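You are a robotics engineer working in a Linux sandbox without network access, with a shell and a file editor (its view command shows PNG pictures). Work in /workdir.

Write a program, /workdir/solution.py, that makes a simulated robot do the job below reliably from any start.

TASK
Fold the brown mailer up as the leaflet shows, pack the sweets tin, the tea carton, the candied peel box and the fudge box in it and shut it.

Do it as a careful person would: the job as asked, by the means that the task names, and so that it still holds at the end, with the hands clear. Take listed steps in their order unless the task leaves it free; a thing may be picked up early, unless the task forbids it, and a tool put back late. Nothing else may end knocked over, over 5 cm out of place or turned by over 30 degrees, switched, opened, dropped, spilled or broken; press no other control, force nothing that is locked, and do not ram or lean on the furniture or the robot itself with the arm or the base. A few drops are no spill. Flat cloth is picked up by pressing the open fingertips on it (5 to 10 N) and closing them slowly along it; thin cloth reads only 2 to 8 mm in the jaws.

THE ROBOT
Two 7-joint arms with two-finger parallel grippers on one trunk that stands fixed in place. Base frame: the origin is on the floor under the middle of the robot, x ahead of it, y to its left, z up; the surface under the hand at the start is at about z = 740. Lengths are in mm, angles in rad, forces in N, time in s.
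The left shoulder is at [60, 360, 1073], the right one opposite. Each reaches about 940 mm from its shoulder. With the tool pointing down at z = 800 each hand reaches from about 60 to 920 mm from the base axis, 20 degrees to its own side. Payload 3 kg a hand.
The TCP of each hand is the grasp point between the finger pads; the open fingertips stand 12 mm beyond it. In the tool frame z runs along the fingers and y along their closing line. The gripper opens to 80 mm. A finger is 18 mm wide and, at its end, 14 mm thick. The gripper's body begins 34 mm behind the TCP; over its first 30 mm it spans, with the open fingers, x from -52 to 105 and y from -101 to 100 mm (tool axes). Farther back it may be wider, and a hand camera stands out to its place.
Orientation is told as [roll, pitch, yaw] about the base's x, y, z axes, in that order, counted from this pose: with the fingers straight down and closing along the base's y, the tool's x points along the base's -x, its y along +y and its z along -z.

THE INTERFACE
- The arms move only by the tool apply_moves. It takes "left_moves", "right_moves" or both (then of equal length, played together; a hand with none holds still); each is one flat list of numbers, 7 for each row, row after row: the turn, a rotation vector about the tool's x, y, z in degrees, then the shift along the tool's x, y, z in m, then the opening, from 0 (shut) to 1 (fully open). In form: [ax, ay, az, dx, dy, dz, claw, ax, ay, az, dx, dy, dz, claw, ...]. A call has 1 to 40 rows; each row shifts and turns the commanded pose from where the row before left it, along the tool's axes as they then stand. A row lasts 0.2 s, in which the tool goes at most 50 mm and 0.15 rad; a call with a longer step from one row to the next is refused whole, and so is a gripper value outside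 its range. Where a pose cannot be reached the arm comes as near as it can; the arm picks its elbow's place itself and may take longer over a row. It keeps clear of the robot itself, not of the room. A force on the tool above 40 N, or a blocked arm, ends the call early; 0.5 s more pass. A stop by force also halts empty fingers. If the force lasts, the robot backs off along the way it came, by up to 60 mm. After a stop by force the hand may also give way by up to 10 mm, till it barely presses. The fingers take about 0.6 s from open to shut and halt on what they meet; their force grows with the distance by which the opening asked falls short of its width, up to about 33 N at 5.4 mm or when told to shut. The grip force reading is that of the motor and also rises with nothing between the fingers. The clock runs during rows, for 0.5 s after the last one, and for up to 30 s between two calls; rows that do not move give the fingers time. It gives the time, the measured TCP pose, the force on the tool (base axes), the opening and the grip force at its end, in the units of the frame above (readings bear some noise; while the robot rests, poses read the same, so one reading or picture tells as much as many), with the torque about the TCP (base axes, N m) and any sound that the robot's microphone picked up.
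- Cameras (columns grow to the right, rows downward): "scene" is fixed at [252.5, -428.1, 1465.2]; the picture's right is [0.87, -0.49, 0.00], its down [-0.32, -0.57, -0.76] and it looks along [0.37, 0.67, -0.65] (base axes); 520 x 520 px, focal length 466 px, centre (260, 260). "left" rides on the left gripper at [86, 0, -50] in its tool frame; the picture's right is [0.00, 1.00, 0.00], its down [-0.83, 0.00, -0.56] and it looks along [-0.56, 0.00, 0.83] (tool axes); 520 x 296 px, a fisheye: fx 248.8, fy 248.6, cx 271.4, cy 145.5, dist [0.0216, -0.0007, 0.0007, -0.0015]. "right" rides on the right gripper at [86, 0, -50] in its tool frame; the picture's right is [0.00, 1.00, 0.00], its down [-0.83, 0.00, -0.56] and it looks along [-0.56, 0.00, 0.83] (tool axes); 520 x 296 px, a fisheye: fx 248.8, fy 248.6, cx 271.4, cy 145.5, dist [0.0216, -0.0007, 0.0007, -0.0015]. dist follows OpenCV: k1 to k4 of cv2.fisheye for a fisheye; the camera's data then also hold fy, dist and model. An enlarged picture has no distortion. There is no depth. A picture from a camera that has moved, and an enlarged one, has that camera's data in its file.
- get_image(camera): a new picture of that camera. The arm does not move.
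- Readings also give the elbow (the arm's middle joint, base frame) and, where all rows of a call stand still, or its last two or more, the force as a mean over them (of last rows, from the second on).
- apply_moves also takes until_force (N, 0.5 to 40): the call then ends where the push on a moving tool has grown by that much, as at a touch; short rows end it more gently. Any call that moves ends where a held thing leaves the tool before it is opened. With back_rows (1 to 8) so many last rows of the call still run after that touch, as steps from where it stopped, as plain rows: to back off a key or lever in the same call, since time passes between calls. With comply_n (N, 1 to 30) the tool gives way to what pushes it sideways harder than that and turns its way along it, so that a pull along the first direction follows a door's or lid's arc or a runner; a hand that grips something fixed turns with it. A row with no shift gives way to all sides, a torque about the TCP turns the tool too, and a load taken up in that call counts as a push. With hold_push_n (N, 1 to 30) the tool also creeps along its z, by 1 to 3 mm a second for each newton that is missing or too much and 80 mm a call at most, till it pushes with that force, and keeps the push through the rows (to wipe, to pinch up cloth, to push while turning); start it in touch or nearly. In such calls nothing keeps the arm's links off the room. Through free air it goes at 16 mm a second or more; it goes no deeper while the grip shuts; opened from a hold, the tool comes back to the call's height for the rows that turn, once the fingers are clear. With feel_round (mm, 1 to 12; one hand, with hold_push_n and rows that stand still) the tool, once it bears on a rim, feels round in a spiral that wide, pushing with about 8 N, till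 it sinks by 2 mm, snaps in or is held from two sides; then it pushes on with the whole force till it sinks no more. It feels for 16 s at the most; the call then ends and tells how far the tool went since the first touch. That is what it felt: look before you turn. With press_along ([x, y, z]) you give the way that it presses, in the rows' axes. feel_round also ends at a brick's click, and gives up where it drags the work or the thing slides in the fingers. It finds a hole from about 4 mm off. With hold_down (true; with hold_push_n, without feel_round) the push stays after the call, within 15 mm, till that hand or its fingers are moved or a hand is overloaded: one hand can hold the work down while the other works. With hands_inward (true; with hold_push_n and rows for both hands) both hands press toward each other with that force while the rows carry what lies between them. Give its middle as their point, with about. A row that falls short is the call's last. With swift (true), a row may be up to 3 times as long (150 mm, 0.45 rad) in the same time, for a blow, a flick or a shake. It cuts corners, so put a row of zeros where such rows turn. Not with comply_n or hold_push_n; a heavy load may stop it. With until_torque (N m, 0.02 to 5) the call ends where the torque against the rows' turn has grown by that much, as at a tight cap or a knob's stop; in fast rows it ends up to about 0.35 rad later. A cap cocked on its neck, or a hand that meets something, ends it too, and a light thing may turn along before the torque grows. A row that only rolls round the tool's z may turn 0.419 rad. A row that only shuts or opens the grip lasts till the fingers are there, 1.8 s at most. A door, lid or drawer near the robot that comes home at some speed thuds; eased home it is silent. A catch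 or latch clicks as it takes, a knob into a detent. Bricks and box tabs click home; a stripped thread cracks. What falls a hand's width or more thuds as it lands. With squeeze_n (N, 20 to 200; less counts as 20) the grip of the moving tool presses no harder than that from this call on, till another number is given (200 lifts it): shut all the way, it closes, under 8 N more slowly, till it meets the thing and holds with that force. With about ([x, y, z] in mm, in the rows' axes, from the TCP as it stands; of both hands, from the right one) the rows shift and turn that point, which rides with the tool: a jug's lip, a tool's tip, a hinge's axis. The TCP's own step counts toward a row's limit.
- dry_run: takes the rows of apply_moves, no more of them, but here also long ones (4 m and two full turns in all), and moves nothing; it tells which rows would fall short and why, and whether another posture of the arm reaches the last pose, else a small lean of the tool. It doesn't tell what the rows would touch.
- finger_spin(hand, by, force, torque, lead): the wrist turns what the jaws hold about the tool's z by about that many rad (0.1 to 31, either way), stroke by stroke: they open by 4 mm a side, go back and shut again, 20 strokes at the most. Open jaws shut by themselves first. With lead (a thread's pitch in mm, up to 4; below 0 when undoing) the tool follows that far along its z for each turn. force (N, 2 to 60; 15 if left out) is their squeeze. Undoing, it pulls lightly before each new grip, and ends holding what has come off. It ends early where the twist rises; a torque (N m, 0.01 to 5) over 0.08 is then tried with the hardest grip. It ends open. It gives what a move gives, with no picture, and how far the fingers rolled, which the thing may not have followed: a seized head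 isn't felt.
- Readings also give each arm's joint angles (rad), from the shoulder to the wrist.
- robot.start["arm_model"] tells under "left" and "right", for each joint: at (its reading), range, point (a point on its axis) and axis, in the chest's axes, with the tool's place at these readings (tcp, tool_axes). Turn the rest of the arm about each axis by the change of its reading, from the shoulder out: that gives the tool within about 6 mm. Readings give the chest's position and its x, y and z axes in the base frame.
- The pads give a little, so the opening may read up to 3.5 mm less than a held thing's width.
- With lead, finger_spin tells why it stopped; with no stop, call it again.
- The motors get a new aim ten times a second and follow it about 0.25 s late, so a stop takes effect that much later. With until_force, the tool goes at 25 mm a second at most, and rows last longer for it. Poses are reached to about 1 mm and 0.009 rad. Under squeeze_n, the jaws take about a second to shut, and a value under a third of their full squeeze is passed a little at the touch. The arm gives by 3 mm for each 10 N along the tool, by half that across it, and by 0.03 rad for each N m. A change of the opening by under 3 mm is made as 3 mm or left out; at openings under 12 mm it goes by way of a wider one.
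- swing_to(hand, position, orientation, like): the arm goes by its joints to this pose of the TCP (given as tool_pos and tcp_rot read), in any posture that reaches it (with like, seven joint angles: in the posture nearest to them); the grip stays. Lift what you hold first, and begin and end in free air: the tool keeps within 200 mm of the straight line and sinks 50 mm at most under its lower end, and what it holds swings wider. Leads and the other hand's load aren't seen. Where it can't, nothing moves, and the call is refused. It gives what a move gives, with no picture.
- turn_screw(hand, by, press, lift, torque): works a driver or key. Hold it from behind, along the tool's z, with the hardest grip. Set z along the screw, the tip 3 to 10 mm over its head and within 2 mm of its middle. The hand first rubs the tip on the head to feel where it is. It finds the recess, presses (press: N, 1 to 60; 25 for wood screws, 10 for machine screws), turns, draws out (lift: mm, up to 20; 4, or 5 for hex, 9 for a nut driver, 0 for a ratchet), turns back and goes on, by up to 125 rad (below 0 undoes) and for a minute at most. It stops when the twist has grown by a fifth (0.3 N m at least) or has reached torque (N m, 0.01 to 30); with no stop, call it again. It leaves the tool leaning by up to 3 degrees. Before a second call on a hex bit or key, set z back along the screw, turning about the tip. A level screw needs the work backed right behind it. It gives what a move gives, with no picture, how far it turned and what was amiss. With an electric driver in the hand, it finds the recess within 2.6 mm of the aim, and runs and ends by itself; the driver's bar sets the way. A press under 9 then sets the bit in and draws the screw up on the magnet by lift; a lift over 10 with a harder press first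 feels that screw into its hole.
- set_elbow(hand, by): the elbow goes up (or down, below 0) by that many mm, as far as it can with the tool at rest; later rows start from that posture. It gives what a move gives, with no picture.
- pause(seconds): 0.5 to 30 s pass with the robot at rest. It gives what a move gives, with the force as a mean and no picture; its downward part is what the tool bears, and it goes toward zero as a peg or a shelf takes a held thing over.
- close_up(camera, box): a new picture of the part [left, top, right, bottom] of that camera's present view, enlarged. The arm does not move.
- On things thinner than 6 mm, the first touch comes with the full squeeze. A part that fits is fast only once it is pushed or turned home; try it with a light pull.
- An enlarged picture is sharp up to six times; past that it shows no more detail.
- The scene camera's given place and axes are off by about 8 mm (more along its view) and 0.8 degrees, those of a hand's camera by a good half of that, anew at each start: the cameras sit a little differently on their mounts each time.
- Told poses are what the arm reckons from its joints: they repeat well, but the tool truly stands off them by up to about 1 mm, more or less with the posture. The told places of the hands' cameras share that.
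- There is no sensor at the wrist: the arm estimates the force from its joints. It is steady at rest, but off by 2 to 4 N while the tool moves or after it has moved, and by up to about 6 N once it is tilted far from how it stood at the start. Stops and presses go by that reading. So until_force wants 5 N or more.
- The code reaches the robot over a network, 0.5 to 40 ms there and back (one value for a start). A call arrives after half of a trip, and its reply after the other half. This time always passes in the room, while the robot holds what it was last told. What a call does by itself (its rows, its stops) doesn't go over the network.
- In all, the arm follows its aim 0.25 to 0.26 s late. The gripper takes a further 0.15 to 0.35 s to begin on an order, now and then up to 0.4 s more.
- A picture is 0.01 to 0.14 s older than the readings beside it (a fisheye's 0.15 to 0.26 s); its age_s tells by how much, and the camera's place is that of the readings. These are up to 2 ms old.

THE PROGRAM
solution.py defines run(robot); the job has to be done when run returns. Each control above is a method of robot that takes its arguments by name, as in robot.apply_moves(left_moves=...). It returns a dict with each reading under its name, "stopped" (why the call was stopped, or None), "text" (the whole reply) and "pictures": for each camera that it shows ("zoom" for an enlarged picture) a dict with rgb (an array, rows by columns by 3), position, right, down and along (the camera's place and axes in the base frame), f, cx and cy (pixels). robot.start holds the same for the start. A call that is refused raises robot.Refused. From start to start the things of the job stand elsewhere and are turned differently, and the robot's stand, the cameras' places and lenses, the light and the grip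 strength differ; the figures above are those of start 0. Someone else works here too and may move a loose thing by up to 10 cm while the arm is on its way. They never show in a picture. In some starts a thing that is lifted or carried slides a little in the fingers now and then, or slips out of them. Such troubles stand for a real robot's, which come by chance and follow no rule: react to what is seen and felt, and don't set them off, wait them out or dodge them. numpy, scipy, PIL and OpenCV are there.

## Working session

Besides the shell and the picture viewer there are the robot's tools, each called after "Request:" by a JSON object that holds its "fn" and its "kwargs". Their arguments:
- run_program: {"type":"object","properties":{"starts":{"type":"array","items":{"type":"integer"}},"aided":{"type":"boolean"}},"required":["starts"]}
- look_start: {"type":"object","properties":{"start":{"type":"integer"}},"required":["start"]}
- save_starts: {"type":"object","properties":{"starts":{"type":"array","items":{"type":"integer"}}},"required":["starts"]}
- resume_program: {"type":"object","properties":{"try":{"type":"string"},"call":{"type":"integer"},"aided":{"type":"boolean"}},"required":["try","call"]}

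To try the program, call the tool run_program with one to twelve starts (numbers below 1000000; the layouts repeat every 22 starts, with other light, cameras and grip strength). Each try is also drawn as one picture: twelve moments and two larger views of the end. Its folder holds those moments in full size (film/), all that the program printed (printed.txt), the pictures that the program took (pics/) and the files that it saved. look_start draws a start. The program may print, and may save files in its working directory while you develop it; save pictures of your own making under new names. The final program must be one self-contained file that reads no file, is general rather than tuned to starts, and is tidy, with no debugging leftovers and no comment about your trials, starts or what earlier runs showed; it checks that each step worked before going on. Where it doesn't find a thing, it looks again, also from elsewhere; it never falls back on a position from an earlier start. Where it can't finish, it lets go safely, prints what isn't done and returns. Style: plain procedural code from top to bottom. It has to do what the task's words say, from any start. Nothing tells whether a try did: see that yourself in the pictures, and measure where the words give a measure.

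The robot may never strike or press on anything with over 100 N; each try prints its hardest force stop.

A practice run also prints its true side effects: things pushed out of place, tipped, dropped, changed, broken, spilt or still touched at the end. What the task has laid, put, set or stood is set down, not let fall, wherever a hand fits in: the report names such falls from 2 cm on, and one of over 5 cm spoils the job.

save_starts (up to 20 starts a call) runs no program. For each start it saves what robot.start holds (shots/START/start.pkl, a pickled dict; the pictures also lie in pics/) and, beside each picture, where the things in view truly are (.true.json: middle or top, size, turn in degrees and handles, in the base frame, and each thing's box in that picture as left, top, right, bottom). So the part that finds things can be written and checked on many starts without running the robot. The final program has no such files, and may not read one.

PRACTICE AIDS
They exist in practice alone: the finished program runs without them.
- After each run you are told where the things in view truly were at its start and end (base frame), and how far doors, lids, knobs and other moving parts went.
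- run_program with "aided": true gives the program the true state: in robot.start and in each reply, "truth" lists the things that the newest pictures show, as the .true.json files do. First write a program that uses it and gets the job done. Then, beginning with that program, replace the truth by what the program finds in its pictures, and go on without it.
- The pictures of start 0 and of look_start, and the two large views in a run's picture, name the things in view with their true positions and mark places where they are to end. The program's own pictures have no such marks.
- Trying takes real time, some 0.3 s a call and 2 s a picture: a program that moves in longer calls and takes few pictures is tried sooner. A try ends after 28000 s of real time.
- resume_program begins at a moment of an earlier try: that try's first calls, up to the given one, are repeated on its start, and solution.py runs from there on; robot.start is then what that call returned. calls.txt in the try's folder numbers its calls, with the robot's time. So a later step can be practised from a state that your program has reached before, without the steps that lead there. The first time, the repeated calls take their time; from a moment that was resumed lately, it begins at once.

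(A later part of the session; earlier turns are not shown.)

```bash
cd /workdir; cat src/f_plan.py src/g_look.py
```

```text
# ---------------------------------------------------------------- where the mailer should lie

def spot(state):
    return np.array([state['x'], state['y'], state['yaw']])


def put(state, where):
    return {**state, **dict(zip(('x', 'y', 'yaw'), where))}


def at_spots(spots, points):
    """Points of the mailer's frame in the base frame, for each of many spots (x, y, yaw)."""
    (c, s), (x, y, z) = cs(spots[..., 2:]), np.asarray(points, float).T
    return np.stack([spots[..., :1] + c * x - s * y, spots[..., 1:2] + s * x + c * y, TABLE + z + 0 * c], -1)


def glide(start, end, count):
    """Spots on the way from one to another, with the middle of the blank going straight."""
    t = np.linspace(0, 1, count + 1)[1:, None]
    start, end = start[..., None, :], end[..., None, :]
    spots = start + t * np.concatenate([(end - start)[..., :2], wrap((end - start)[..., 2:])], -1)
    first, middle, last = (at_spots(where, [(0, 60, 0)])[..., 0, :2] for where in (start, spots, end))
    spots[..., :2] += first + t * (last - first) - middle
    return spots


def outline(state):
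    """Points along the edges of the mailer's pieces, in its own frame."""
    frames = pieces(put(state, (0, 0, 0)))
    return np.vstack([carry(T, SLABS[name].points[::4]) for name, T in frames.items()]) - (0, 0, TABLE)


def in_the_way(spots, card, edge):
    """A cost for card that runs into other things, and for a base that is not this far from the table's edge."""
    points = at_spots(spots, card)
    fixed = np.maximum(0, 1 - room_gap(points, ('wall', 'tall', 'low')) / 16) ** 2
    loose = np.maximum(0, 1 - room_gap(points, ('goods',)) / 12) ** 2
    base = seen_from(S.table, at_spots(spots, [(-93, -59, 0), (93, -59, 0), (93, 59, 0), (-93, 59, 0)]))[..., 0]
    return 2 * fixed.sum(-1) + 0.5 * loose.sum(-1) + (np.maximum(0, edge - base.min(-1)) / 8) ** 2


def brushing(spots, path, card=None):
    """A cost for a hand that comes close to other things on its path; to the mailer too, if its points are given."""
    balls = [hand_balls(pose.T[:3, :3], pose.T[:3, 3], pose.gap) for pose in path]
    middles, radii = (np.concatenate(part) for part in zip(*balls))
    kept = np.unique(np.round(np.c_[middles / 16, radii]), axis=0, return_index=True)[1]
    points = at_spots(spots, middles[kept])
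    gap = np.minimum(room_gap(points, ('wall', 'tall')) - 18, room_gap(points, ('low', 'goods')) - 6)
    if card:
        gap = np.minimum(gap, card.query(points, distance_upper_bound=80)[0] - 22)
    return (np.maximum(0, radii[kept] - gap).max(-1) / 8) ** 2


def unsupported(spots, path):
    """A cost for open fingertips that would press on card where it juts over the table's edge."""
    pressing = [backed(pose, -12).T[:3, 3] for pose in path if pose.gap == 80 and pose.T[2, 3] < 20]
    inside = seen_from(S.table, at_spots(spots, pressing))[..., 0].min(-1) if pressing else np.inf
    return (np.maximum(0, 12 - inside) / 5) ** 2


def stretching(spots, hand, path):
    """A quick guess at the strain of a path, by how far it takes the wrist from the shoulder."""
    wrists = at_spots(spots, [backed(pose, 210).T[:3, 3] for pose in path]) - S.arms[hand].point[1]
    far = np.linalg.norm(wrists, axis=-1)
    return (np.maximum(0, np.maximum(far - 730, 330 - far)).max(-1) / 20) ** 2


def effort(strokes, state, limit=np.inf):
    """How hard strokes are on a mailer in this state. The sum is broken off at the limit."""
    total = 0
    for hand, path in legs(strokes).values():
        if total < limit:
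            total += brushing(spot(state), path) + unsupported(spot(state), path) + ease(hand, path, state, False)
    return total


def easiest_way(step, state, limit=np.inf):
    """The least effort with which a step can be done, and its strokes."""
    ways = [step.strokes(hand, state) for hand in step.hands]
    best, chosen = limit, ways[-1]
    for strokes in ways:
        cost = effort(strokes, state, best) if best > 0.3 else np.inf
        if cost < best:
            best, chosen = cost, strokes
    return best, chosen


def outlook(number):
    """The steps from this one on: each with the state that it will meet, and whether it is bound to this spot."""
    state, ahead = dict(S.mailer), []
    for i, step in enumerate(STEPS[number:], number):
        ahead.append((step, state, i == number))
        state = after(step, state)
    return ahead


def best_spot(spots, costs, ahead, edge):
    """Of spots with their own costs, the one at which the steps ahead are easiest."""
    rough = costs.copy()
    for step, state, bound in ahead:
        kept = np.argsort(rough)[:400 if rough.any() else None] if step != ahead[0][0] else np.arange(len(spots))
        card = in_the_way(spots[kept], outline(state), edge)
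        ways = np.min([sum(brushing(spots[kept], path) + unsupported(spots[kept], path)
                           + stretching(spots[kept], hand, path) for hand, path in legs(step.strokes(hand, state)).values()) for hand in step.hands], 0)
        spots, costs, rough = spots[kept], costs[kept] + (card if bound else 0), rough[kept]
        rough += card + ways if bound else 0.2 * np.minimum(5, card + ways)
    best, chosen = np.inf, spots[np.argmin(rough)]
    for tried in range(24):
        i = np.argmin(rough)
        if rough[i] > best - 0.3 or (tried >= 8 and best < 6):
            break
        total = costs[i]
        for step, state, bound in ahead:
            if total < best:
                cost = easiest_way(step, put(state, spots[i]), best - total if bound else 5)[0]
                total += cost if bound else 0.2 * cost
        if total < best:
            best, chosen = total, spots[i]
        rough[np.linalg.norm((spots - spots[i]) / (35, 35, 9), axis=1) < 1] = np.inf
    return chosen, best


def awkward(spots):
    """A mild cost for spots that are not in front of the robot, with the lid away from it."""
    bearing = np.degrees(np.arctan2(spots[:, 1], spots[:, 0]))
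    return ((np.hypot(spots[:, 0], spots[:, 1]) - 500) / 120) ** 2 + (wrap(spots[:, 2] + 90 - 0.4 * bearing) / 30) ** 2


def spot_at_edge():
    """A spot where the front wall juts over the table's edge, so that a finger can get under it."""
    v, yaw = (values.ravel() for values in np.meshgrid(np.arange(-400, 600, 12), np.arange(-130, -49, 4)))
    c, s = cs(yaw)
    spots = carry(S.table, np.c_[-120.5 * s - 38 * np.abs(c) - 35, v, 0 * v])
    spots[:, 2] = yaw + heading(S.table)
    far = np.linalg.norm((spots - spot(S.mailer))[:, :2], axis=1) / 300 + np.abs(wrap(spots[:, 2] - S.mailer['yaw'])) / 90
    return best_spot(spots, 0.3 * awkward(spots) + far + (c / 0.25) ** 2, outlook(0)[:1], -30)


def spot_for(number):
    """A spot to which the mailer can be slid, and that suits this step and, if possible, the later ones."""
    spots = spot(S.mailer) + np.mgrid[-320:321:20, -320:321:20, -72:73:8].reshape(3, -1).T
    spots = spots[awkward(spots) < 4]
    spots = spots[in_the_way(spots, outline(S.mailer), 12) < 6]
    way = in_the_way(glide(spot(S.mailer), spots, 6)[:, :5], outline(S.mailer)[::2], -30).max(1)
    grip_ease = np.min([stretching(spots, hand, [front_grip(hand, 90, 25)]) for hand in HANDS], 0)
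    return best_spot(spots, 0.5 * awkward(spots) + way + grip_ease, outlook(number), 12)


def overhang():
    """How far the flat front wall juts over the table's edge, at the least, where a finger would lift it."""
    return -seen_from(S.table, carry(place(), [(-38, -120.5, 0), (38, -120.5, 0)]))[:, 0].max()


def way_to(goal_spot):
    """Spots by which the flat blank gets to the goal with the least contact with other things."""
    start, card, random = spot(S.mailer), outline(S.mailer)[::2], np.random.default_rng(0)
    best = glide(start, goal_spot, 3)[:2]
    for spread in (1, 0.7, 0.45, 0.3, 0.15):
        vias = best + spread * random.normal(size=(250, 2, 3)) * (60, 60, 20)
        vias[0] = best
        stops = np.concatenate([np.tile(start, (250, 1, 1)), vias, np.tile(goal_spot, (250, 1, 1))], 1)
        ways = glide(stops[:, :-1], stops[:, 1:], 6)
        lengths = np.linalg.norm(np.dstack([np.diff(stops[..., :2], axis=1), 3.5 * wrap(np.diff(stops[..., 2]))]), axis=2)
        pick = np.argmin((lengths * (1 + in_the_way(ways, card, -25).mean(2))).sum(1))
        best = vias[pick]
    return np.vstack([glide(a, b, 1 + int(length / 20)) for a, b, length in
                      zip(stops[pick], stops[pick, 1:], lengths[pick])])


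def in_corner(corner, side, facing, out=0, z=0):
    """A shut finger in a corner of the blank's outline, or so far out of it."""
    (x, y), (c, s) = CORNERS[corner][0], cs(CORNERS[corner][1])
    return tips(side * (x + out * c), y + out * s, z, facing * side * 90)


def carry_strokes(fingers, spots):
    """Two shut fingers enclose the flat blank by corners of its outline and shove it along."""
    def both(step, T, *offsets, feels=False):
        return Stroke({hand: [moved(at, in_corner(*finger, *offset)) for at in T for offset in offsets]
                       for hand, finger in fingers.items()}, step, feels=feels)

    frames = [within(flat(*where)) for where in spots]
    return [*(reach(hand, in_corner(*finger, 16, 50)) for hand, finger in fingers.items()),
            both(15, [np.eye(4)], (14, 10), (14, 3)), both(0.7, [np.eye(4)], (14, -1), feels=True),
            both(4, [np.eye(4)], (14, 0), (14, 0), (14, 0), (0, 0)), both(12, frames, (0, 0)),
            both(6, frames[-1:], (5, 0), (7, 10)), both(30, frames[-1:], (7, 70))]


def shove(spots):
    """The strokes that take the blank farthest along these spots with one setting of the fingers, and its way."""
    spots = np.vstack([spot(S.mailer), spots])
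    options = []
    for corners, side, facings in product(CORNER_PAIRS, (1, -1), ((1, 1), (1, -1), (-1, 1))):
        fingers = {hand: (corner, side * SIDE[hand], facing) for hand, corner, facing in zip(HANDS, corners, facings)}
        poses = {hand: in_corner(*finger) for hand, finger in fingers.items()}
        left, right = points = [at_spots(spots, [pose.T[:3, 3]])[:, 0] for pose in poses.values()]
        cost = sum(brushing(spots, [pose]) + stretching(spots, hand, [pose]) for hand, pose in poses.items())
        cost += np.interp(left[:, 1] - right[:, 1], (-300, -130, 30, 100, 140), (60, 7, 6, 1, 0)) + (min(facings) < 0) / 2
        cost += (np.maximum(0, -6 - seen_from(S.table, points)[..., 0].min(0)) / 5) ** 2
        worst = np.maximum.accumulate(cost)
        options += [(worst[n] + 6 * (1 - n / (len(spots) - 1)) + 2 * (n < len(spots) - 1), n, fingers)
                    for n in range(len(spots) - 1, 0, -3)]
    best, chosen = 25, None
    for cost, n, fingers in sorted(options, key=lambda option: option[0])[:60]:
        if cost < best - 0.3:
            strokes = carry_strokes(fingers, spots[1:n + 1])
            cost += effort(strokes, S.mailer, best - cost)
            if cost < best:
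                best, chosen = cost, (strokes, spots[:n + 1])
    if not chosen:
        raise Trouble('the fingers cannot get at the blank')
    return chosen


def relocate(strokes, way):
    """Plays strokes that move the mailer along a way, and sees how far it got."""
    try:
        play(strokes, company=False)
    except Trouble as trouble:
        print(f'While moving the mailer: {trouble}.')
        back_off()
    return inspect([put(S.mailer, way[i]) for i in (-1, 0, len(way) // 2)])


def holding_down(hand, away):
    """A pose in which a hand easily holds the flat blank down, well away from a point."""
    poses = []
    for point in carry(place(), [(0, 0, 0), (0, 150, 0), (-150, 0, 0), (150, 0, 0), (-70, -70, 0), (70, -70, 0)]):
        x, y, _ = point - S.arms[hand].point[0]
        pose = moved(within(flat(*point[:2], np.degrees(np.arctan2(y, x)) - 90)), tips(0, 0, 6, 0, 24, gap=80))
        poses.append((effort(press_down(hand, pose), S.mailer) + max(0, 260 - np.linalg.norm(point - away)) / 15, pose))
    return min(poses, key=lambda option: option[0])[1]


def napkin_strokes(hand, start, pull):
    """Pinches cloth up and draws it along the table."""
    end = shifted(start, *pull[:2], 8)
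    return [*press_down(hand, start), go(hand, 30, *(opened(shifted(start, z=-5), gap) for gap in range(63, -1, -7))),
            go(hand, 4, *[opened(shifted(start, z=-5), 0)] * 3, opened(shifted(start, z=8), 0)),
            go(hand, 8, opened(end, 0), *[end] * 4), *lift_off(hand, end)]


def uncover(views):
    """Draws the edge of the yellow napkin off the blank, which would else drag all of it along."""
    points = table_grid(S.table, *MAP)
    for _ in range(2):
        yellow = from_above(views, [(view.hue < (0.2, -0.5)).all(2) for view in views], points)[0] > 0.7
        blobs = ndimage.label(ndimage.binary_closing(yellow & (S.layers['goods'][1] > 30), iterations=2))[0]
        napkin = blobs == 1 + np.argmax(np.bincount(blobs.ravel(), minlength=2)[1:])
        outside = distances(footprint(S.mailer, S.table, *MAP) > 0)
        edge = points[napkin & (outside == 0)]
        if len(edge) < 10 or napkin.sum() < 400:
            return
        line = edge.mean(0) + np.arange(0, 61, 4)[:, None] * unit(points[napkin].mean(0) - edge.mean(0))
        first = np.argmax(np.minimum(on_map(outside, line), 10))
        pull = (line[1] - line[0]) @ place()[:3, :3] * (first + 10)
        T = within(flat(*line[first, :2], np.degrees(np.arctan2(*(line[1] - line[0])[1::-1])) - 90))
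        hand, other = sorted(HANDS, key=lambda hand: np.linalg.norm(S.arms[hand].point[0] - line[0]))
        ways = [napkin_strokes(hand, moved(T, tips(0, 0, 3, yaw, gap=70)), pull) for yaw in (0, 180)]
        hold = holding_down(other, line[0])
        views = relocate([*press_down(other, hold), *min(ways, key=lambda strokes: effort(strokes, S.mailer)),
                          *lift_off(other, hold)], [spot(S.mailer)])


def bring_to_edge():
    """Shoves the flat blank to where its front wall can be lifted."""
    target = None
    for _ in range(6):
        if 22 < overhang() < 52 and easiest_way(STEPS[0], S.mailer)[0] < (3 if target is None else 8):
            return
        if target is None:
            target = spot_at_edge()[0]
        relocate(*shove(way_to(target)))
    raise Trouble("the blank does not get to the table's edge")


def make_room(number):
    """Slides the mailer by its front wall if this step would be hard to do where it lies."""
    for _ in range(3):
        cost = easiest_way(STEPS[number], S.mailer)[0] + in_the_way(spot(S.mailer), outline(S.mailer), 8)
        target, better = spot_for(number) if cost > 2.5 else (None, np.inf)
        if not better < cost + 2:
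            return
        way = np.vstack([spot(S.mailer), glide(spot(S.mailer), target, 6)])
        strokes = easiest_way(Step('', lambda hand, _: slide_strokes(hand, way), HANDS, {}), S.mailer)[1]
        make_way(*legs(strokes)[0])
        relocate(strokes, way)
        if np.linalg.norm((spot(S.mailer) - target) / (20, 20, 8)) < 1:
            return



# ---------------------------------------------------------------- looking at the mailer

def lookout(hand):
    """A pose beside the mailer from which the hand's camera sees all of it."""
    side, yaw = SIDE[hand], S.mailer['yaw']
    if S.mailer.get('back wall', 0) < 30:
        middle, height, lean = 40, 220, 6
    else:
        middle, height, lean = (-50, 230, 26) if S.mailer.get(f'{hand} outer wall', 0) > 60 else (-40, 260, 12)
    x, y, _ = carry(place(), (0, middle, 0))
    askew = wrap(yaw + 90 - 0.4 * np.degrees(np.arctan2(y, x)))
    view = flat(x, y, yaw - askew + np.clip(askew, -25, 25))
    return moved(within(view), tips(side * 220, 0, height, side * 90, 0, side * lean, 80))


def look_at_mailer():
    """Draws the hands aside, the one that is farther in last, and takes pictures."""
    order = sorted(HANDS, key=lambda hand: SIDE[hand] * here(hand).T[0, 3], reverse=True)
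    return look_with_both({hand: lookout(hand) for hand in order}) + [take('scene', surface(S.mailer))]


def scan(views, state, crease, most):
    """The state with one crease at the angle that the pictures bear out best."""
    angles = np.append(np.arange(most, -48 if 'ear' in crease else -1, -3), state.get(crease, 0))
    scores = [support(views, {**state, crease: angle}, 4) for angle in angles]
    return {**state, crease: angles[np.argmax(scores + 5 * np.exp(-((angles - angles[-1]) / 15) ** 2))]}


def refine(views, state, creases):
    """Fits the mailer's place, the given creases with the ears that hang on them, and then all that is raised."""
    state = fit(views, state, dict(x=15, y=15, yaw=5), (16, 9, 5))[0]
    for name, (parent, *_) in PANELS.items():
        if name in creases and name not in held_square(state):
            state = scan(views, state, name, creases[name][2])
        elif parent in creases and 'ear' in name and state[parent] > 30:
            state = scan(views, state, name, 30)
    raised = {name: 5 for name, (parent, *_) in PANELS.items() if (state.get(name) or state.get(parent, 0) > 30)
              and not name.endswith(('wall top', 'inner wall')) and name not in held_square(state)}
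    return fit(views, state, dict(x=5, y=5, yaw=2, **raised), (7, 4, 2.5, 2))


def locate(views, guesses, creases=()):
    """Finds the mailer in the pictures, near one of the guesses or else where it has been pushed to."""
    def best(fits):
        return max(fits, key=lambda found: support(views, found[0]))

    found = best(refine(views, guess, creases) for guess in guesses)
    if found[1] < 0.5:
        shifts = product(guesses[:2], range(-100, 101, 50), range(-100, 101, 50), (-16, 0, 16))
        rough = best(fit(views, put(guess, spot(guess) + shift), dict(x=25, y=25, yaw=9), (30, 16, 8))
                     for guess, *shift in shifts)[0]
        found = best([found, refine(views, rough, creases)])
    S.mailer = found[0]
    return found[1]


def confirm():
    """Makes sure that the mailer has not been moved while the arm was on its way. Never twice in a row does it object."""
    known, objected, S.objected = S.mailer, S.objected, False
    wait(0.5)
    locate([take(hand) for hand in HANDS], [known])
    found, S.mailer = S.mailer, known
    if not objected and np.linalg.norm((spot(found) - spot(known)) / (10, 10, 5)) > 1:
        S.objected = True
        raise Trouble('the mailer has been moved')


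def inspect(guesses, creases=()):
    """Finds anew where the mailer and the goods lie, and how the creases stand. Gives the views."""
    S.mailer = guesses[0]
    views = look_at_mailer()
    if locate(views, guesses, creases) < 0.35:
        views += look_round()
        if locate(views, guesses, creases) < 0.25:
            raise Trouble('the mailer is not to be made out')
    if S.mailer.get('back wall', 0) < 60:
        for name in S.goods:
            find_goods(views, name, 110)
        map_uncovered(views)
    return views
```

```bash
cd /workdir; cat src/h_pack.py src/y_main.py; cat dev/tail0.py dev/res.py dev/s_ear.py
```

```text
# ---------------------------------------------------------------- packing

def grasp(item, yaw, z=0, gap=0):
    """The hand at one of the goods, or so far above. At yaw 0 and 180 it holds it by its width."""
    return moved(within(place(item)) @ frame(rz(90 + yaw), (0, 0, z)), tips(0, 0, 10, 0, 16, 0, gap))


def clearance(path):
    """A cost for a hand that comes close to other things or to the mailer on its path."""
    return brushing(spot(S.mailer), dense(path, 40, 0.3), cKDTree(surface(S.mailer)))


def carrying(item):
    """The easiest way to take one of the goods low over the table to the box: its cost, hand, yaw and path."""
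    gap, options = GOODS[item['name']][0][1] + 22, []
    for yaw in (0, 180):
        down, up = [grasp(item, yaw, z, gap) for z in (90, 0)], grasp(item, yaw, 36, gap)
        ways = []
        for (x, y), swerve in product(((-190, -15), (190, -15), (0, -170)), (0, 70, 140)):
            entry = tips(x, y, 46, 0, 16, 0, gap)
            middle = between(up, entry, 2)[0]
            way = [up, shifted(middle, *swerve * unit((middle.T[:3, 3] - (0, 60, 0)) * (1, 1, 0))), entry]
            length = sum(np.linalg.norm((a.T - b.T)[:3, 3]) for a, b in zip(way, way[1:]))
            inside = min(seen_from(S.table, carry(place(), pose.T[:3, 3]))[0] for pose in way)
            ways.append((clearance(down + way) + length / 400 + np.interp(inside, (-25, 25), (2.5, 0)), way))
        cost, way = min(ways, key=lambda option: option[0])
        onward = [over_slot(side, 85, gap) for side in (1, -1)]
        options += [(cost + ease(hand, down + way + onward, None, False) + 3 * S.mishaps.count((item['name'], hand)),
                     hand, yaw, way) for hand in HANDS]
    return min(options, key=lambda option: option[0])


def on_top(item, lean):
    """Shut fingertips on the top of one of the goods, in a frame under its middle."""
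    return tips(0, 0, GOODS[item['name']][0][2] + 9 * abs(cs(lean)[1]), 0, lean)


def drawing_path(item, yaw, lean, target):
    start, end = (moved(within(flat(state['x'], state['y'], yaw)), on_top(item, lean)) for state in (item, target))
    return [backed(start, 90), backed(start, 3), shifted(start, z=-2.2), shifted(end, z=-2.2), backed(end, 90)]


def drawing(item):
    """The easiest way to draw one of the goods to where it can be taken: its cost, hand, yaw, lean and target."""
    card, turns = cKDTree(surface(S.mailer)), np.array([(item['x'], item['y'], yaw) for yaw in range(0, 360, 15)])
    presses = []
    for hand, lean in product(HANDS, (12, 30, -12, -28, -44)):
        path = [on_top(item, lean), backed(on_top(item, lean), 90)]
        costs = brushing(turns, path, card) + stretching(turns, hand, path) + abs(lean) / 60
        costs += 3 * S.mishaps.count((item['name'], hand))
        presses += [(cost, hand, yaw, lean) for cost, yaw in zip(costs, turns[:, 2])]
    presses = sorted((cost + ease(hand, drawing_path(item, yaw, lean, item), None, False), hand, yaw, lean)
                     for cost, hand, yaw, lean in sorted(presses)[:30])
    spots = spot(item) + np.mgrid[-300:301:20, -300:301:20, :1].reshape(3, -1).T
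    ways = spot(item) + np.linspace(0.2, 1, 5)[:, None] * (spots - spot(item))[:, None]
    corners = at_spots(ways, SLABS[item['name']].points[::4])
    room = np.minimum(np.minimum(room_gap(corners), card.query(corners)[0]), seen_from(S.table, corners)[..., 0])
    later = np.linalg.norm(spots - spot(item), axis=1) / 200 + (np.maximum(0, 15 - room.min(-1)) ** 2).sum(1) / 100
    later += np.min([brushing(spots, path, card) + np.min([stretching(spots, hand, path) for hand in HANDS], 0)
                     for path in ([tips(0, 0, 10, yaw, 16, 0, 68)] for yaw in (90, -90))], 0)
    best = (np.inf,)
    for first, hand, yaw, lean in presses[:3]:
        turned, path = ways * (1, 1, 0) + (0, 0, yaw), [on_top(item, lean)]
        rough = later + (brushing(turned, path, card) + stretching(turned, hand, path)).max(1)
        for _ in range(5):
            i = np.argmin(rough)
            if rough[i] < best[0] - 1:
                target = put(item, spots[i])
                cost = rough[i] + ease(hand, drawing_path(item, yaw, lean, target), None, False) + carrying(target)[0]
                best = min(best, (cost, hand, yaw, lean, target), key=lambda option: option[0])
            rough[np.linalg.norm(spots - spots[i], axis=1) < 60] = np.inf
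    return best


def without(name, plan):
    """Plans for one of the goods, with only the others as things to keep clear of."""
    item = S.goods.pop(name)
    map_goods()
    result = plan(item)
    S.goods[name] = item
    map_goods()
    return result


def make_way(hand, path):
    """Takes the other hand to its lookout or, if it would be in this one's way there, back near its shoulder."""
    other, swept = OTHER[hand], [arm_now(hand)[0]]
    for _, joints in ranked_postures(hand, path, None, False)[:1]:
        for pose in dense(path):
            (joints,), shape, _ = follow(hand, joints[None], place() @ pose.T)
            swept.append(whole_arm(hand, shape, pose.gap)[0][0])
    tree = cKDTree(np.vstack(swept[1:] or swept))

    def hindrance(pose):
        for cost, joints in ranked_postures(other, [pose], None, False)[:1]:
            middles, radii = whole_arm(other, forward(other, joints[None]), pose.gap)
            return cost + (max(0, (100 + radii - tree.query(middles)[0]).max()) / 12) ** 2
        return np.inf

    parked = [moved(within(flat(*S.arms[other].point[0, :2], yaw)), tips(0, 320, 320, gap=80)) for yaw in (-90, -125, -55)]
    pose = min(parked, key=hindrance)
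    look_from(other, pose if hindrance(lookout(other)) > hindrance(pose) + 3 else lookout(other))


def sight(hand, name, path):
    """Looks at one of the goods from where a path begins. Gives it as it lies now, if that is near where it was."""
    before = S.goods[name]
    make_way(hand, path)
    stage(hand, path)
    wait(0.5)
    if not find_goods([take(hand)], name, 130, 0.4):
        del S.goods[name]
        raise Trouble('it is not where it was')
    item = S.goods[name]
    item['yaw'] = before['yaw'] + wrap(item['yaw'] - before['yaw'], 180)
    if np.linalg.norm((spot(item) - spot(before)) / (20, 20, 12)) > 1:
        raise Trouble('it does not lie as it did')
    return item


def pick_up(hand, down, size):
    if move({hand: [opened(down[0], down[0].gap), backed(down[1], 25)]}, 25, touch=9) or move({hand: down[1:]}, 5, 0.05, 9):
        raise Trouble('a finger has met something')
    if abs(grip(hand) + 1.5 - size) > 4:
        raise Trouble('the fingers have missed it')
    S.holding, S.source = hand, opened(shifted(down[1], z=36), 0)


def set_down(hand, path):
    """Lowers what the hand holds along a path until it rests, lets go and rises."""
    move({hand: path}, 2, touch=6)
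    grip(hand, min(80, S.reply[f'{hand}_opening'] + 6.5))
    S.holding = None
    move({hand: [backed(here(hand), 85)]}, 25)


def draw_nearer(name, hand, yaw, lean, target):
    """Draws one of the goods over the table with a light press on its top."""
    item = sight(hand, name, drawing_path(S.goods[name], yaw, lean, target))
    hover, near, start, end, clear = drawing_path(item, yaw, lean, target)
    if move({hand: [hover, backed(near, 22)]}, 25, touch=9) or move({hand: [near]}, 4, touch=9):
        raise Trouble('a finger has met something')
    move({hand: [start]}, 0.7)
    S.goods[name] = target
    move({hand: [end]}, 10)
    move({hand: [clear]}, 25)


def held_offset(hand, name, view):
    """How far along its length what the hand holds sits off the middle of the fingers."""
    level = measured(hand) @ np.linalg.inv(tips(0, 0, 10, 0, 16).T)
    state = dict(name=name, x=level[0, 3], y=level[1, 3], z=level[2, 3] - TABLE, yaw=heading(level) + 90)
    found, share = fit([view], state, dict(x=10, y=10, z=2), (25, 14, 8, 4, 2))
    return (place(found)[:3, 3] - level[:3, 3]) @ level[:3, 1] if share > 0.4 else 0


def put_in(name, hand, yaw, way):
    """Takes one of the goods to the box and sets it down in the half that is less full."""
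    width = GOODS[name][0][1]
    side = min(S.piles, key=S.piles.get)
    down = [grasp(S.goods[name], yaw, z, width + 22) for z in (90, 0)]
    item = sight(hand, name, down + way + [over_slot(side, 85, width)])
    pick_up(hand, [grasp(item, yaw, z, width + 22) for z in (90, 0)], width)
    move({hand: [grasp(item, yaw, 36), *(opened(pose, 0) for pose in way[1:])]}, 35)
    entry = way[-1].T[:3, 3] * (1, 1, 0)
    for _ in range(3):
        wait(0.5)
        views, known = [take(camera) for camera in HANDS], S.mailer
        if locate(views, [known]) < 0.35:
            S.mailer = known
        offset = held_offset(hand, name, views[HANDS.index(hand)])
        if abs(S.reply[f'{hand}_opening'] + 1.5 - width) > 4 or abs(offset) > 22:
            raise Trouble('it has slipped in the fingers')
        high, near, low = (shifted(over_slot(side, z), y=-offset) for z in (85, S.piles[side] + 13, S.piles[side] + 1))
        outside = tips(*entry[:2] * 0.8, 92, 0, 16)
        move({hand: [outside, high]}, 35)
        if not move({hand: [near]}, 5, touch=7) or here(hand).T[2, 3] < 66:
            set_down(hand, [low])
            S.piles[side] += 20
            S.packed.append(name)
            del S.goods[name]
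            return move({hand: [opened(outside, S.gap[hand])]}, 35)
        move({hand: [high, outside, opened(way[-1], 0)]}, 30)
    raise Trouble('it does not go into the box')


def in_box(name, views):
    """Tells whether the pictures show the colour of one of the goods inside the box."""
    inside = table_grid(place(), (-64, 65), (-36, 45), 4, 30)
    return max(from_above([view], [likeness(view, name) > 0.6], inside)[0].mean() for view in views) > 0.06


def look_for(name):
    """Looks for one of the goods in the box and all over the table, from more places until it is found."""
    views = look_at_mailer()
    locate(views, [S.mailer])
    if in_box(name, views):
        S.piles[min(S.piles, key=S.piles.get)] += 20
        return S.packed.append(name)
    for x, y in ((-330, 0), (330, 0), (-330, 230), (330, 230), (0, -150)):
        hand = 'right' if x > 0 else 'left'
        look_from(hand, tips(x, y - 130, 300, 0, -15, gap=80))
        wait(0.5)
        views.append(take(hand))
        if find_goods(views, name):
            return


def pack_one(left):
    """Packs the one of these goods that is easiest to take, or first brings one nearer."""
    plans = {name: without(name, carrying) for name in left}
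    action = put_in
    if min(plan[0] for plan in plans.values()) > 4:
        nearer = {name: without(name, drawing) for name in left}
        if min(plan[0] for plan in nearer.values()) + 1 < min(plan[0] for plan in plans.values()):
            plans, action = nearer, draw_nearer
    name = min(left, key=lambda name: plans[name][0])
    try:
        action(name, *plans[name][1:])
    except Trouble as trouble:
        print(f'While packing the {name}: {trouble}.')
        S.mishaps.append((name, plans[name][1]))
        if S.holding:
            S.goods.pop(name, None)
        back_off()


def pack():
    for _ in range(20):
        left = [name for name in GOODS if name not in S.packed]
        lost = [name for name in left if name not in S.goods]
        if not left:
            return inspect([S.mailer])
        if lost:
            look_for(lost[0])
        else:
            pack_one(left)
    raise Trouble('not all of the goods are packed')

# ---------------------------------------------------------------- the job

def fold(number):
    """Does one of the leaflet's steps, and again if the pictures show that it did not take."""
    step = STEPS[number]
    for attempt in range(4):
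        if number == 0 and S.mailer.get('front wall', 0) < 25:
            bring_to_edge()
        elif number and S.mailer.get('lid', 0) < 15:
            make_room(number)
        if not step.creases:
            return pack()
        try:
            play(easiest_way(step, S.mailer)[1])
        except Trouble as trouble:
            print(f'While {step.name}: {trouble}.')
            back_off()
        latched = step.strokes is not side_wall_strokes or S.clicks > 1 or attempt > 1
        inspect(outcomes(step), step.creases)
        if latched and all(S.mailer[crease] >= least - 2 * attempt for crease, (least, _, _) in step.creases.items()):
            return
    raise Trouble(f'{step.name} did not work')


def begin(robot):
    S.robot, S.reply, S.clicks, S.objected, S.cast, S.layers = robot, robot.start, 0, False, {}, {}
    S.mounts = {camera: np.zeros(6) for camera in CAMERAS}
    S.aim = {hand: measured(hand) for hand in HANDS}
    S.gap = {hand: S.reply[f'{hand}_opening'] for hand in HANDS}
    S.working, S.holding, S.packed, S.mishaps, S.piles = 'left', None, [], [], {1: 3, -1: 3}
    load_arms(robot.start)


def run(robot):
    begin(robot)
    done = 0
    try:
        uncover(survey())
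        for done in range(len(STEPS)):
            fold(done)
        print('The mailer is folded, packed and shut.')
    except (Trouble, robot.Refused) as trouble:
        back_off()
        print(f'Stopped, as {trouble}. Not done: {", ".join(step.name for step in STEPS[done:])}.')


# ---- development only
import pickle, time, traceback
np.set_printoptions(precision=1, suppress=True, linewidth=200)
class Spy:
    def __init__(s, robot):
        s.r = robot; s.start = robot.start; s.Refused = robot.Refused; s.truth = {}; s.fresh = {}; s.n = 0; s.shots = []; s.states = {}; s.note(robot.start)
    def note(s, r):
        for t in r.get('truth', []): s.truth[t['name']] = t
    def __getattr__(s, name):
        def call(**kw):
            s.n += 1
            try: r = getattr(s.r, name)(**kw)
            except s.Refused as e: s.n -= 1; print('REFUSED', name, str(e)[:120]); raise
            s.note(r)
            if r.get('stopped') and 'as was asked' not in r['stopped']: print('   STOP', s.n, name, r['stopped'][:90])
            for k in r:
                if 'leant' in k and name not in ('get_image', 'close_up'): print('   LEANT', s.n, k)
            if name in ('get_image', 'close_up'):
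                for t in r.get('truth') or []: s.fresh[t['name']] = t
                s.shots.append(dict(n=s.n, camera=kw['camera'], picture=list(r['pictures'].values())[0], truth=r.get('truth'), reply={k: v for k, v in S.reply.items() if k not in ('pictures', 'text', 'truth')}, gap=dict(S.gap), mailer=dict(getattr(S, 'mailer', {})), tag=getattr(S, 'tag', ''), mounts=dict(S.mounts), goods=dict(getattr(S, 'goods', {}))))
            else: s.fresh = {}
            open('log.txt', 'a').write(f'{s.n} {name} ' + repr({k: v for k, v in r.items() if k not in ('pictures', 'truth', 'text')}) + '\n')
            return r
        return call
def short(st):
    return f"({st['x']:.1f},{st['y']:.1f},{st['yaw']:.1f}) " + ' '.join(f"{''.join(w[0] for w in k.split())}={v:.0f}" for k, v in st.items() if k in PANELS and abs(v) > 2.5)
def off_truth():
    T = S.robot.fresh
    if 'brown mailer' not in T: return ''
    t = T['brown mailer']; d = seen_from(flat(*t['centre'][:2], t['yaw']), place()[:3, 3])
    out = f" | off {d[0]:.1f},{d[1]:.1f},{wrap(S.mailer['yaw'] - t['yaw']):.1f}" + (f" tilt {t['tilt']}" if t['tilt'] else '')
    for k, v in T.items():
        c = k[13:].replace('lid wing', 'wing').replace('tuck flap', 'tuck')
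        if 'now' in v and c in PANELS and abs(v['now'] - S.mailer.get(c, 0)) > 7: out += f" {''.join(w[0] for w in c.split())}!{v['now']:.0f}"
    return out
_move, _locate, _fold, _run, _survey = move, locate, fold, run, survey
def move(paths, step=40, spin=0.14, touch=None):
    r = _move(paths, step, spin, touch)
    for h in paths:
        f = np.linalg.norm(S.reply[f'{h}_force'])
        if f > 27: print(f'   force {h} {f:.0f} at call {S.robot.n}')
    return r
def locate(views, guesses, creases=()):
    q = _locate(views, guesses, creases)
    full = f"[{S.robot.n} t={S.reply['clock']:.0f}] q{q:.2f} {short(S.mailer)} c{S.clicks} {off_truth()}"
    open('looks.txt', 'a').write(f'{len(views)} ' + full + '\n')
    if len(views) > 2: print(f"[{S.robot.n}] q{q:.2f}", *(f'{S.mailer[c]:.0f}' for c in creases), spot(S.mailer).round() if not creases else '', f'c{S.clicks}' if S.clicks else '', off_truth())
    return q
def survey():
    V = _survey(); print(f"[{S.robot.n}] survey", short(S.mailer), off_truth(), {k[:3]: tuple(spot(v).round().astype(int).tolist()) for k, v in S.goods.items()}); return V
def fold(number):
    S.tag = STEPS[number].name; print(f'--{number}@{S.robot.n}', end=' ')
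    S.robot.states[S.robot.n] = pickle.dumps((number, {k: v for k, v in vars(S).items() if k not in ('robot', 'reply', 'source')}))
    _fold(number)
def run(robot):
    spy = Spy(robot); t0 = time.time()
    try: globals().get('main', _run)(spy)
    except Exception: print([l.strip() for l in traceback.format_exc().splitlines() if '^' not in l and '~' not in l][-5:])
    pickle.dump(dict(start=robot.start, shots=spy.shots, truth=spy.truth, states=spy.states), open('shots.pkl', 'wb'))
    print('real', round(time.time() - t0), 'cpu', round(time.process_time()), 'clock', S.reply['clock'])
_look_from = look_from
def look_from(hand, pose):
    r = _look_from(hand, pose)
    if not r: print(f'(nolook {hand[0]} {S.robot.n})', end=' ')
    return r

def restore(robot, run, call):
    number, state = pickle.loads(pickle.load(open(f'/workdir/runs/{run}/shots.pkl', 'rb'))['states'][call])
    begin0 = dict(working='left', holding=None, packed=[], piles={1: 3, -1: 3}, clicks=0, mishaps=[], objected=False)
    vars(S).update(begin0); vars(S).update(state); S.robot = robot; robot.n = call; wait(0.5)
    return number
def ab(name): return ''.join(w[0] for w in name.split())
def st(tag='', cams=CAMERAS, only=None):
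    S.robot.fresh = {}
    for c in cams: S.robot.get_image(camera=c)
    T = S.robot.fresh; s = f"[{tag} {S.robot.n}]"
    for h in HANDS:
        M = within(measured(h)); p = M[:3, 3] + 12 * M[:3, 2]
        if p[2] < 235: s += f" {h[0]}{p.round().astype(int)} F{np.round(place()[:3,:3].T @ S.reply[h+'_force']).astype(int)} o{S.reply[h+'_opening']:.1f} |"
    for k, v in T.items():
        c = k[13:].replace('lid wing', 'wing').replace('tuck flap', 'tuck')
        if 'now' in v and c in PANELS and abs(v['now']) > 1.5 and (not only or any(o in c for o in only)): s += f" {ab(c)}={v['now']:.0f}"
    if 'brown mailer' in T:
        t = T['brown mailer']; d = seen_from(place(), t['centre']); s += f" M({d[0]:.1f},{d[1]:.1f},{wrap(t['yaw'] - S.mailer['yaw']):.1f})" + (f" tilt {t['tilt']}" if t['tilt'] else '')
    print(' '.join(s.split()), S.reply.get('heard') or '')
def play_each(strokes, show=None, **k):
    ways = legs(strokes)
    for i, stroke in enumerate(strokes):
        try:
            if not stroke.step: stage(*ways[i], True)
            elif stroke.till_click and S.clicks > 1: continue
            else: perform(stroke)
        except Trouble as t:
            st(f'{i} trouble', **k); raise
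        if show is None or i in show: st(i, **k)
def from_truth():
    S.robot.fresh = {}
    for c in CAMERAS: S.robot.get_image(camera=c)
    T = S.robot.fresh; t = T['brown mailer']
    S.mailer = dict(S.mailer, x=t['centre'][0], y=t['centre'][1], yaw=t['yaw'])
    for k, v in T.items():
        c = k[13:].replace('lid wing', 'wing').replace('tuck flap', 'tuck')
        if 'now' in v and c in PANELS: S.mailer[c] = v['now']
    S.aim = {h: measured(h) for h in HANDS}; S.gap = {h: S.reply[h + '_opening'] for h in HANDS}

def main(robot):
    restore(robot, '092_start16', 157)
    S.aim = {h: measured(h) for h in HANDS}
    for k in range(3, 7): fold(k)
```

```bash
cd /workdir; ls runs | tail -12; cat runs/100_start31/printed.txt | tail -50; tail -22 runs/100_start31/looks.txt; cat dev/lg.py dev/pv.py dev/fake.py
```

```text
092_start8
093_start0
094_start0
095_start16
096_start16
097_start16
098_start16
099_start16
100_start22
100_start24
100_start27
100_start31
[13] survey (406.9,125.2,-118.6)   | off 0.3,-1.1,-0.6 {'swe': (452, 483, 137), 'tea': (575, 464, 2), 'can': (614, 245, 117), 'fud': (475, 390, 155)}
--0@13 [35] q0.77 [356. 105. -91.]   | off -0.5,-0.3,-0.6
[60] q0.78 86    | off -0.4,-1.1,-0.0
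--1@60 [82] q0.76 17    | off -0.1,-3.1,-0.2 tilt 18
--2@82 [106] q0.74 78    | off 0.7,-0.2,-0.3
--3@106 [123] q0.59 [ 457.  124. -113.]   | off -0.3,-0.6,-0.3
[150] q0.62 74 76    | off -0.1,-0.6,-0.5
--4@150 [167] q0.75 [476.  84. -98.]   | off 0.6,-1.0,0.2
[193] q0.74 74 84    | off 0.7,-1.1,-0.3
--5@193 [229] q0.71 90  c2  | off -0.6,-0.5,-0.3
--6@229 [260] q0.70 90  c2  | off 0.6,0.8,-0.5
--7@260 [370] q0.68 [ 481.   88. -103.] c2  | off 0.3,0.8,0.1
--8@370 [395] q0.70 99    | off 1.0,-0.0,0.2
--9@395 [420] q0.67 100    | off 1.2,0.8,-0.3
--10@420 [438] q0.71 50    | off 0.9,0.3,0.1
--11@438    force right 29 at call 445
While moving the mailer: the right fingers stand 0.0 mm apart.
[455] q0.74 [503.  75. -90.]   | off 1.4,-0.0,-0.0 rw!74
   STOP 462 apply_moves stopped in row 14 (left hand): the force on the tool passed its limit at 42 N (the reading
While shutting the lid: stopped in row 14 (left hand): the force on the tool passed its limit at 42 N (the readings are from after the stop).
[470] q0.66 8 72    | off 0.6,0.5,-0.4 rw!78 rwt!93
   STOP 482 apply_moves stopped in row 11 (left hand): the force on the tool passed its limit at 53 N (the reading
While shutting the lid: stopped in row 11 (left hand): the force on the tool passed its limit at 53 N (the readings are from after the stop).
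[492] q0.67 1 80    | off -1.1,-0.1,0.8 rw!77
   STOP 506 apply_moves stopped in row 12 (right hand): the force on the tool passed its limit at 48 N (the readin
While shutting the lid: stopped in row 12 (right hand): the force on the tool passed its limit at 48 N (the readings are from after the stop).
(nolook l 508) (nolook l 510) [514] q0.73 1 83    | off -1.9,-1.2,0.7 rw!77 rwt!94
   STOP 528 apply_moves stopped in row 10 (left hand): the force on the tool passed its limit at 58 N (the reading
While shutting the lid: stopped in row 10 (left hand): the force on the tool passed its limit at 58 N (the readings are from after the stop).
[538] q0.60 8 82    | off 1.2,-0.4,0.1 rw!76 rwt!94 riw!86
Stopped, as shutting the lid did not work. Not done: shutting the lid.
real 1864 cpu 159 clock 934.4
3 [260 t=448] q0.70 (471.8,83.3,-97.5) fw=89 lfe=90 rfe=90 bw=90 lbe=90 rbe=90 low=90 lwt=80 liw=100 row=90 rwt=80 riw=100 c2  | off 0.6,0.8,-0.5
2 [272 t=467] q0.66 (471.0,85.2,-97.0) fw=89 lfe=90 rfe=90 bw=90 lbe=90 rbe=90 low=90 lwt=80 liw=100 row=90 rwt=80 riw=100 c2  | off -1.2,-0.1,0.0
2 [300 t=519] q0.64 (479.5,88.4,-102.1) fw=89 lfe=90 rfe=90 bw=90 lbe=90 rbe=90 low=90 lwt=80 liw=100 row=90 rwt=80 riw=100 c2  | off -1.3,-0.8,0.9
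2 [329 t=570] q0.61 (480.2,89.4,-102.4) fw=89 lfe=90 rfe=90 bw=90 lbe=90 rbe=90 l=-3 low=90 lwt=80 liw=100 row=90 rwt=80 riw=100 c2  | off -1.4,-0.1,0.6
2 [357 t=619] q0.61 (480.4,89.2,-102.5) fw=89 lfe=90 rfe=90 bw=90 lbe=90 rbe=90 l=-3 low=90 lwt=80 liw=100 row=90 rwt=80 riw=100 c2  | off -1.2,0.1,0.5
3 [370 t=635] q0.68 (480.7,87.6,-102.9) fw=89 lfe=90 rfe=90 bw=90 lbe=90 rbe=90 low=90 lwt=80 liw=100 row=90 rwt=80 riw=100 c2  | off 0.3,0.8,0.1
2 [375 t=640] q0.71 (480.6,87.7,-102.8) fw=89 lfe=90 rfe=90 bw=90 lbe=90 rbe=90 low=90 lwt=80 liw=100 row=90 rwt=80 riw=100 c0  | off 0.1,0.6,0.2
3 [395 t=674] q0.70 (478.7,87.0,-102.8) fw=89 lfe=90 rfe=90 bw=90 lbe=90 rbe=90 low=90 lwt=80 liw=100 row=90 rwt=80 riw=100 lw=99 c0  | off 1.0,-0.0,0.2
2 [400 t=680] q0.67 (480.0,87.8,-102.8) fw=89 lfe=90 rfe=90 bw=90 lbe=90 rbe=90 low=90 lwt=80 liw=100 row=90 rwt=80 riw=100 lw=99 c0  | off -0.0,1.0,0.2
3 [420 t=716] q0.67 (478.5,87.6,-103.3) fw=89 lfe=90 rfe=90 bw=90 lbe=90 rbe=90 low=90 lwt=80 liw=100 row=90 rwt=80 riw=100 lw=97 rw=100 c0  | off 1.2,0.8,-0.3
2 [425 t=725] q0.71 (478.1,88.0,-103.3) fw=89 lfe=90 rfe=90 bw=90 lbe=90 rbe=90 low=90 lwt=80 liw=100 row=90 rwt=80 riw=100 lw=96 rw=100 c0  | off 0.9,0.4,-0.3 rw!93
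3 [438 t=748] q0.71 (485.1,86.1,-103.9) fw=89 lfe=90 rfe=90 bw=90 lbe=90 rbe=90 low=90 lwt=80 liw=100 row=90 rwt=80 riw=100 lw=97 rw=99 t=50 c0  | off 0.9,0.3,0.1
2 [444 t=759] q0.45 (486.5,86.5,-104.6) fw=89 lfe=90 rfe=90 bw=90 lbe=90 rbe=90 low=90 lwt=80 liw=100 row=90 rwt=80 riw=100 lw=97 rw=89 t=50 c0  | off -0.6,0.3,-0.6 tilt 5 t!124 l!9
3 [455 t=777] q0.74 (503.0,74.6,-90.0) fw=89 lfe=90 rfe=90 bw=90 lbe=90 rbe=90 low=90 lwt=80 liw=100 row=90 rwt=80 riw=100 lw=98 rw=98 t=53 c0  | off 1.4,-0.0,-0.0 rw!74
2 [460 t=784] q0.73 (503.2,75.2,-90.0) fw=89 lfe=90 rfe=90 bw=90 lbe=90 rbe=90 low=90 lwt=80 liw=100 row=90 rwt=80 riw=100 lw=100 rw=99 t=54 c0  | off 0.8,0.2,-0.0 rw!74
3 [470 t=796] q0.66 (503.6,75.4,-89.4) fw=89 lfe=90 rfe=90 bw=90 lbe=90 rbe=90 l=8 low=90 lwt=80 liw=100 row=90 rwt=80 riw=100 lw=99 rw=98 t=72 c0  | off 0.6,0.5,-0.4 rw!78 rwt!93
2 [475 t=804] q0.58 (504.3,74.7,-89.9) fw=89 lfe=90 rfe=90 bw=90 lbe=90 rbe=90 l=9 low=90 lwt=80 liw=100 row=90 rwt=80 riw=100 lw=98 rw=98 t=71 c0  | off 1.3,1.3,-0.9 rw!78 rwt!93
3 [492 t=832] q0.67 (468.8,205.1,-83.2) fw=89 lfe=90 rfe=90 bw=90 lbe=90 rbe=90 low=90 lwt=80 liw=100 row=90 rwt=80 riw=100 lw=96 rw=98 t=80 c0  | off -1.1,-0.1,0.8 rw!77
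2 [498 t=856] q0.64 (468.9,204.9,-82.8) fw=89 lfe=90 rfe=90 bw=90 lbe=90 rbe=90 low=90 lwt=80 liw=100 row=90 rwt=80 riw=100 lw=95 rw=102 t=81 c0  | off -0.9,-0.0,1.2 rw!77
3 [514 t=881] q0.73 (401.9,100.9,-90.3) fw=89 lfe=90 rfe=90 bw=90 lbe=90 rbe=90 low=90 lwt=80 liw=100 row=90 rwt=80 riw=100 lw=96 rw=98 t=83 c0  | off -1.9,-1.2,0.7 rw!77 rwt!94
2 [520 t=906] q0.69 (403.1,99.5,-90.9) fw=89 lfe=90 rfe=90 bw=90 lbe=90 rbe=90 low=90 lwt=80 liw=100 row=90 rwt=80 riw=100 lw=97 rw=99 t=83 c0  | off -0.5,0.1,0.1 rw!77 rwt!94 riw!86
3 [538 t=934] q0.60 (360.6,98.8,-89.9) fw=89 lfe=90 rfe=90 bw=90 lbe=90 rbe=90 l=8 low=90 lwt=80 liw=100 row=90 rwt=80 riw=100 lw=96 rw=98 t=82 c0  | off 1.2,-0.4,0.1 rw!76 rwt!94 riw!86
import sys,numpy as np
from numpy import array
np.set_printoptions(precision=0,suppress=True,linewidth=200)
run,a,b=sys.argv[1],int(sys.argv[2]),int(sys.argv[3])
for l in open(f'/workdir/runs/{run}/log.txt'):
    n,name,r=l.split(' ',2)
    if a<=int(n)<=b and name not in('get_image','close_up'):
        r=eval(r,{'array':array,'np':np})
        print(n,name[:5],r['clock'],' | '.join(f"{h[0]} {r[h+'_tool_pos'][0]:.1f} {r[h+'_tool_pos'][1]:.1f} {r[h+'_tool_pos'][2]-740:.1f} F{array(r[h+'_force'])} o{r[h+'_opening']:.1f}" for h in('left','right')),(r['stopped'] or '')[:30],r.get('heard') or '')
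import sys,pickle,numpy as np
from PIL import Image, ImageDraw
run=sys.argv[1]; a,b=map(int,sys.argv[2:4]); d=pickle.load(open(f'/workdir/runs/{run}/shots.pkl','rb'))
sh=[s for s in d['shots'] if a<=s['n']<=b][:12]
W=Image.new('RGB',(1560,330*((len(sh)+2)//3)))
for i,s in enumerate(sh):
    im=Image.fromarray(s['picture']['rgb']); im.thumbnail((520,330)); ImageDraw.Draw(im).text((4,4),f"{s['n']} {s['camera']}",fill=(255,0,0)); W.paste(im,((i%3)*520,(i//3)*330))
W.save('/workdir/pics/a.png')
"""Offline stand-in: kinematics only; the pictures of the survey are real, later looks are believed."""
import sys; args=sys.argv[1:]; sys.argv=sys.argv[:1]; __name__='x'
exec(open('/workdir/dev/p2.py').read())
class Fake:
    class Refused(Exception): pass
    def __init__(s,start): s.start=start; s.r={k:v for k,v in start.items()}; s.n=0; s.t=0; s.worst={}; s.T={}
    def set(s,h,T,q):
        q,shape,e=follow(h,np.array([q]),T,4); s.T[h]=T
        s.r[h+'_joint angles']=q[0].tolist(); s.r[h+'_tool_pos']=(T[:3,3] if e[0]<0.005 else shape.tcp[0]).tolist(); s.r[h+'_tcp_rot']=Rotation.from_matrix(T[:3,:3]@DOWN).as_euler('xyz').tolist()
    def watch(s):
        if 'wall' not in S.layers: return
        keep=S.reply; S.reply=s.r; (a,ra),(b,rb)=arm_now('left'),arm_now('right'); S.reply=keep
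        for k,v in (('arms',(np.linalg.norm(a[:,None]-b,axis=2)-ra[:,None]-rb).min()),('wall',(room_gap(a,['wall'])-ra).min()),('tall',min((room_gap(a,['tall'])-ra).min(),(room_gap(b,['tall'])-rb).min()))):
            s.worst[k]=min(s.worst.get(k,999),round(v))
    def out(s,**k): s.n+=1; s.r={**s.r,'stopped':None,'heard':'click click','clock':s.t,**k}; return s.r
    def apply_moves(s,until_force=None,**rows):
        rows={k[:-6]:np.reshape(v,(-1,7)) for k,v in rows.items()}; T={h:S.aim[h].copy() for h in rows}; s.r=dict(s.r)
        for i in range(len(next(iter(rows.values())))):
            for h,R in rows.items():
                r=R[i]; assert np.linalg.norm(r[3:6])<=0.0501 and np.linalg.norm(r[:3])<=8.6,r
                T[h]=T[h]@frame(Rotation.from_rotvec(r[:3],degrees=True).as_matrix(),r[3:6]*1000); s.set(h,T[h],s.r[h+'_joint angles']); s.r[h+'_opening']=80*r[6]
                if r[6]==0 and getattr(s,'width',0): s.r[h+'_opening']=s.width
            s.t+=0.2; s.watch()
        s.t+=0.6; return s.out()
    def swing_to(s,hand,position,orientation,like):
        s.r=dict(s.r); q0=np.array(s.r[hand+'_joint angles'])
        for q in np.linspace(q0,like,12): s.r[hand+'_joint angles']=q.tolist(); s.watch()
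        s.set(hand,frame(Rotation.from_euler('xyz',orientation).as_matrix()@DOWN,position),like); s.t+=2.5; return s.out()
    def pause(s,seconds): s.t+=seconds+0.5; return s.out()
    def get_image(s,camera): return dict(pictures={camera:s.start['pictures'][camera]})
    def close_up(s,camera,box): return dict(pictures={'zoom':s.start['pictures'][camera]})
_perform,_fold,_put_in,_relocate,_draw=perform,fold,put_in,relocate,draw_nearer
def perform(stroke): _perform(stroke._replace(holds=None))
_locate,_find=locate,find_goods
def fold(k):
    S.robot.worst={}; t=time.time(); print(f' {k}:',end=''); _fold(k); w=S.robot.worst
    print(' '.join(f'{a}={v}' for a,v in w.items() if v<30),end=';',flush=True)
def relocate(st,way):
    v=_relocate(st,way); print(spot(S.mailer).round().astype(int).tolist(),end=''); return v
def put_in(name,hand,*a):
    S.robot.width=GOODS[name][0][1]-1.5; print(f' put {name[:3]} {hand[0]}',end='')
    try: _put_in(name,hand,*a)
    finally: S.robot.width=0
def draw_nearer(name,hand,*a): print(f' draw {name[:3]} {hand[0]}',spot(a[-1])[:2].round().astype(int).tolist(),end=''); _draw(name,hand,*a)
for i in map(int,args):
    locate,find_goods=_locate,_find
    run_=os.path.basename(sorted(glob.glob(f'/workdir/runs/07[2-9]_start{i}')+glob.glob(f'/workdir/runs/09[0-9]_start{i}')+glob.glob(f'/workdir/runs/085_start{i}'))[0]); d=load_run(run_)
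    V=views_of(d,d['shots'][:5]); robot=Fake(d['start']); cast=S.cast; begin(robot); S.cast=cast
    S.mailer=search(V[:3],'mailer',flat(0,0,0),((100,1050),(-750,750),6))[0][0]
    S.mailer=fit(V[:3], S.mailer, dict(x=30, y=30, yaw=10), (30, 20, 12, 6, 3), CAMERAS)[0]
    look_round(); S.mailer,q=fit(V,S.mailer,dict(x=10,y=10,yaw=3),(8,5,3,2,2),CAMERAS); S.table=find_table(V); map_room(V)
    def locate(views,guesses,creases=()): S.mailer=guesses[0]; return 0.7
    def find_goods(*a,**k): map_goods(); return True
    map_uncovered=lambda v: None; held_offset=lambda *a: 0
    print('START',i,end=''); t0=time.time()
    try:
        uncover(V)
        for k in range(len(STEPS)): fold(k)
    except Trouble as t: print('STOPPED',t)
    print(f' calls {robot.n} clock {robot.t:.0f} cpu {time.time()-t0:.0f}')
```

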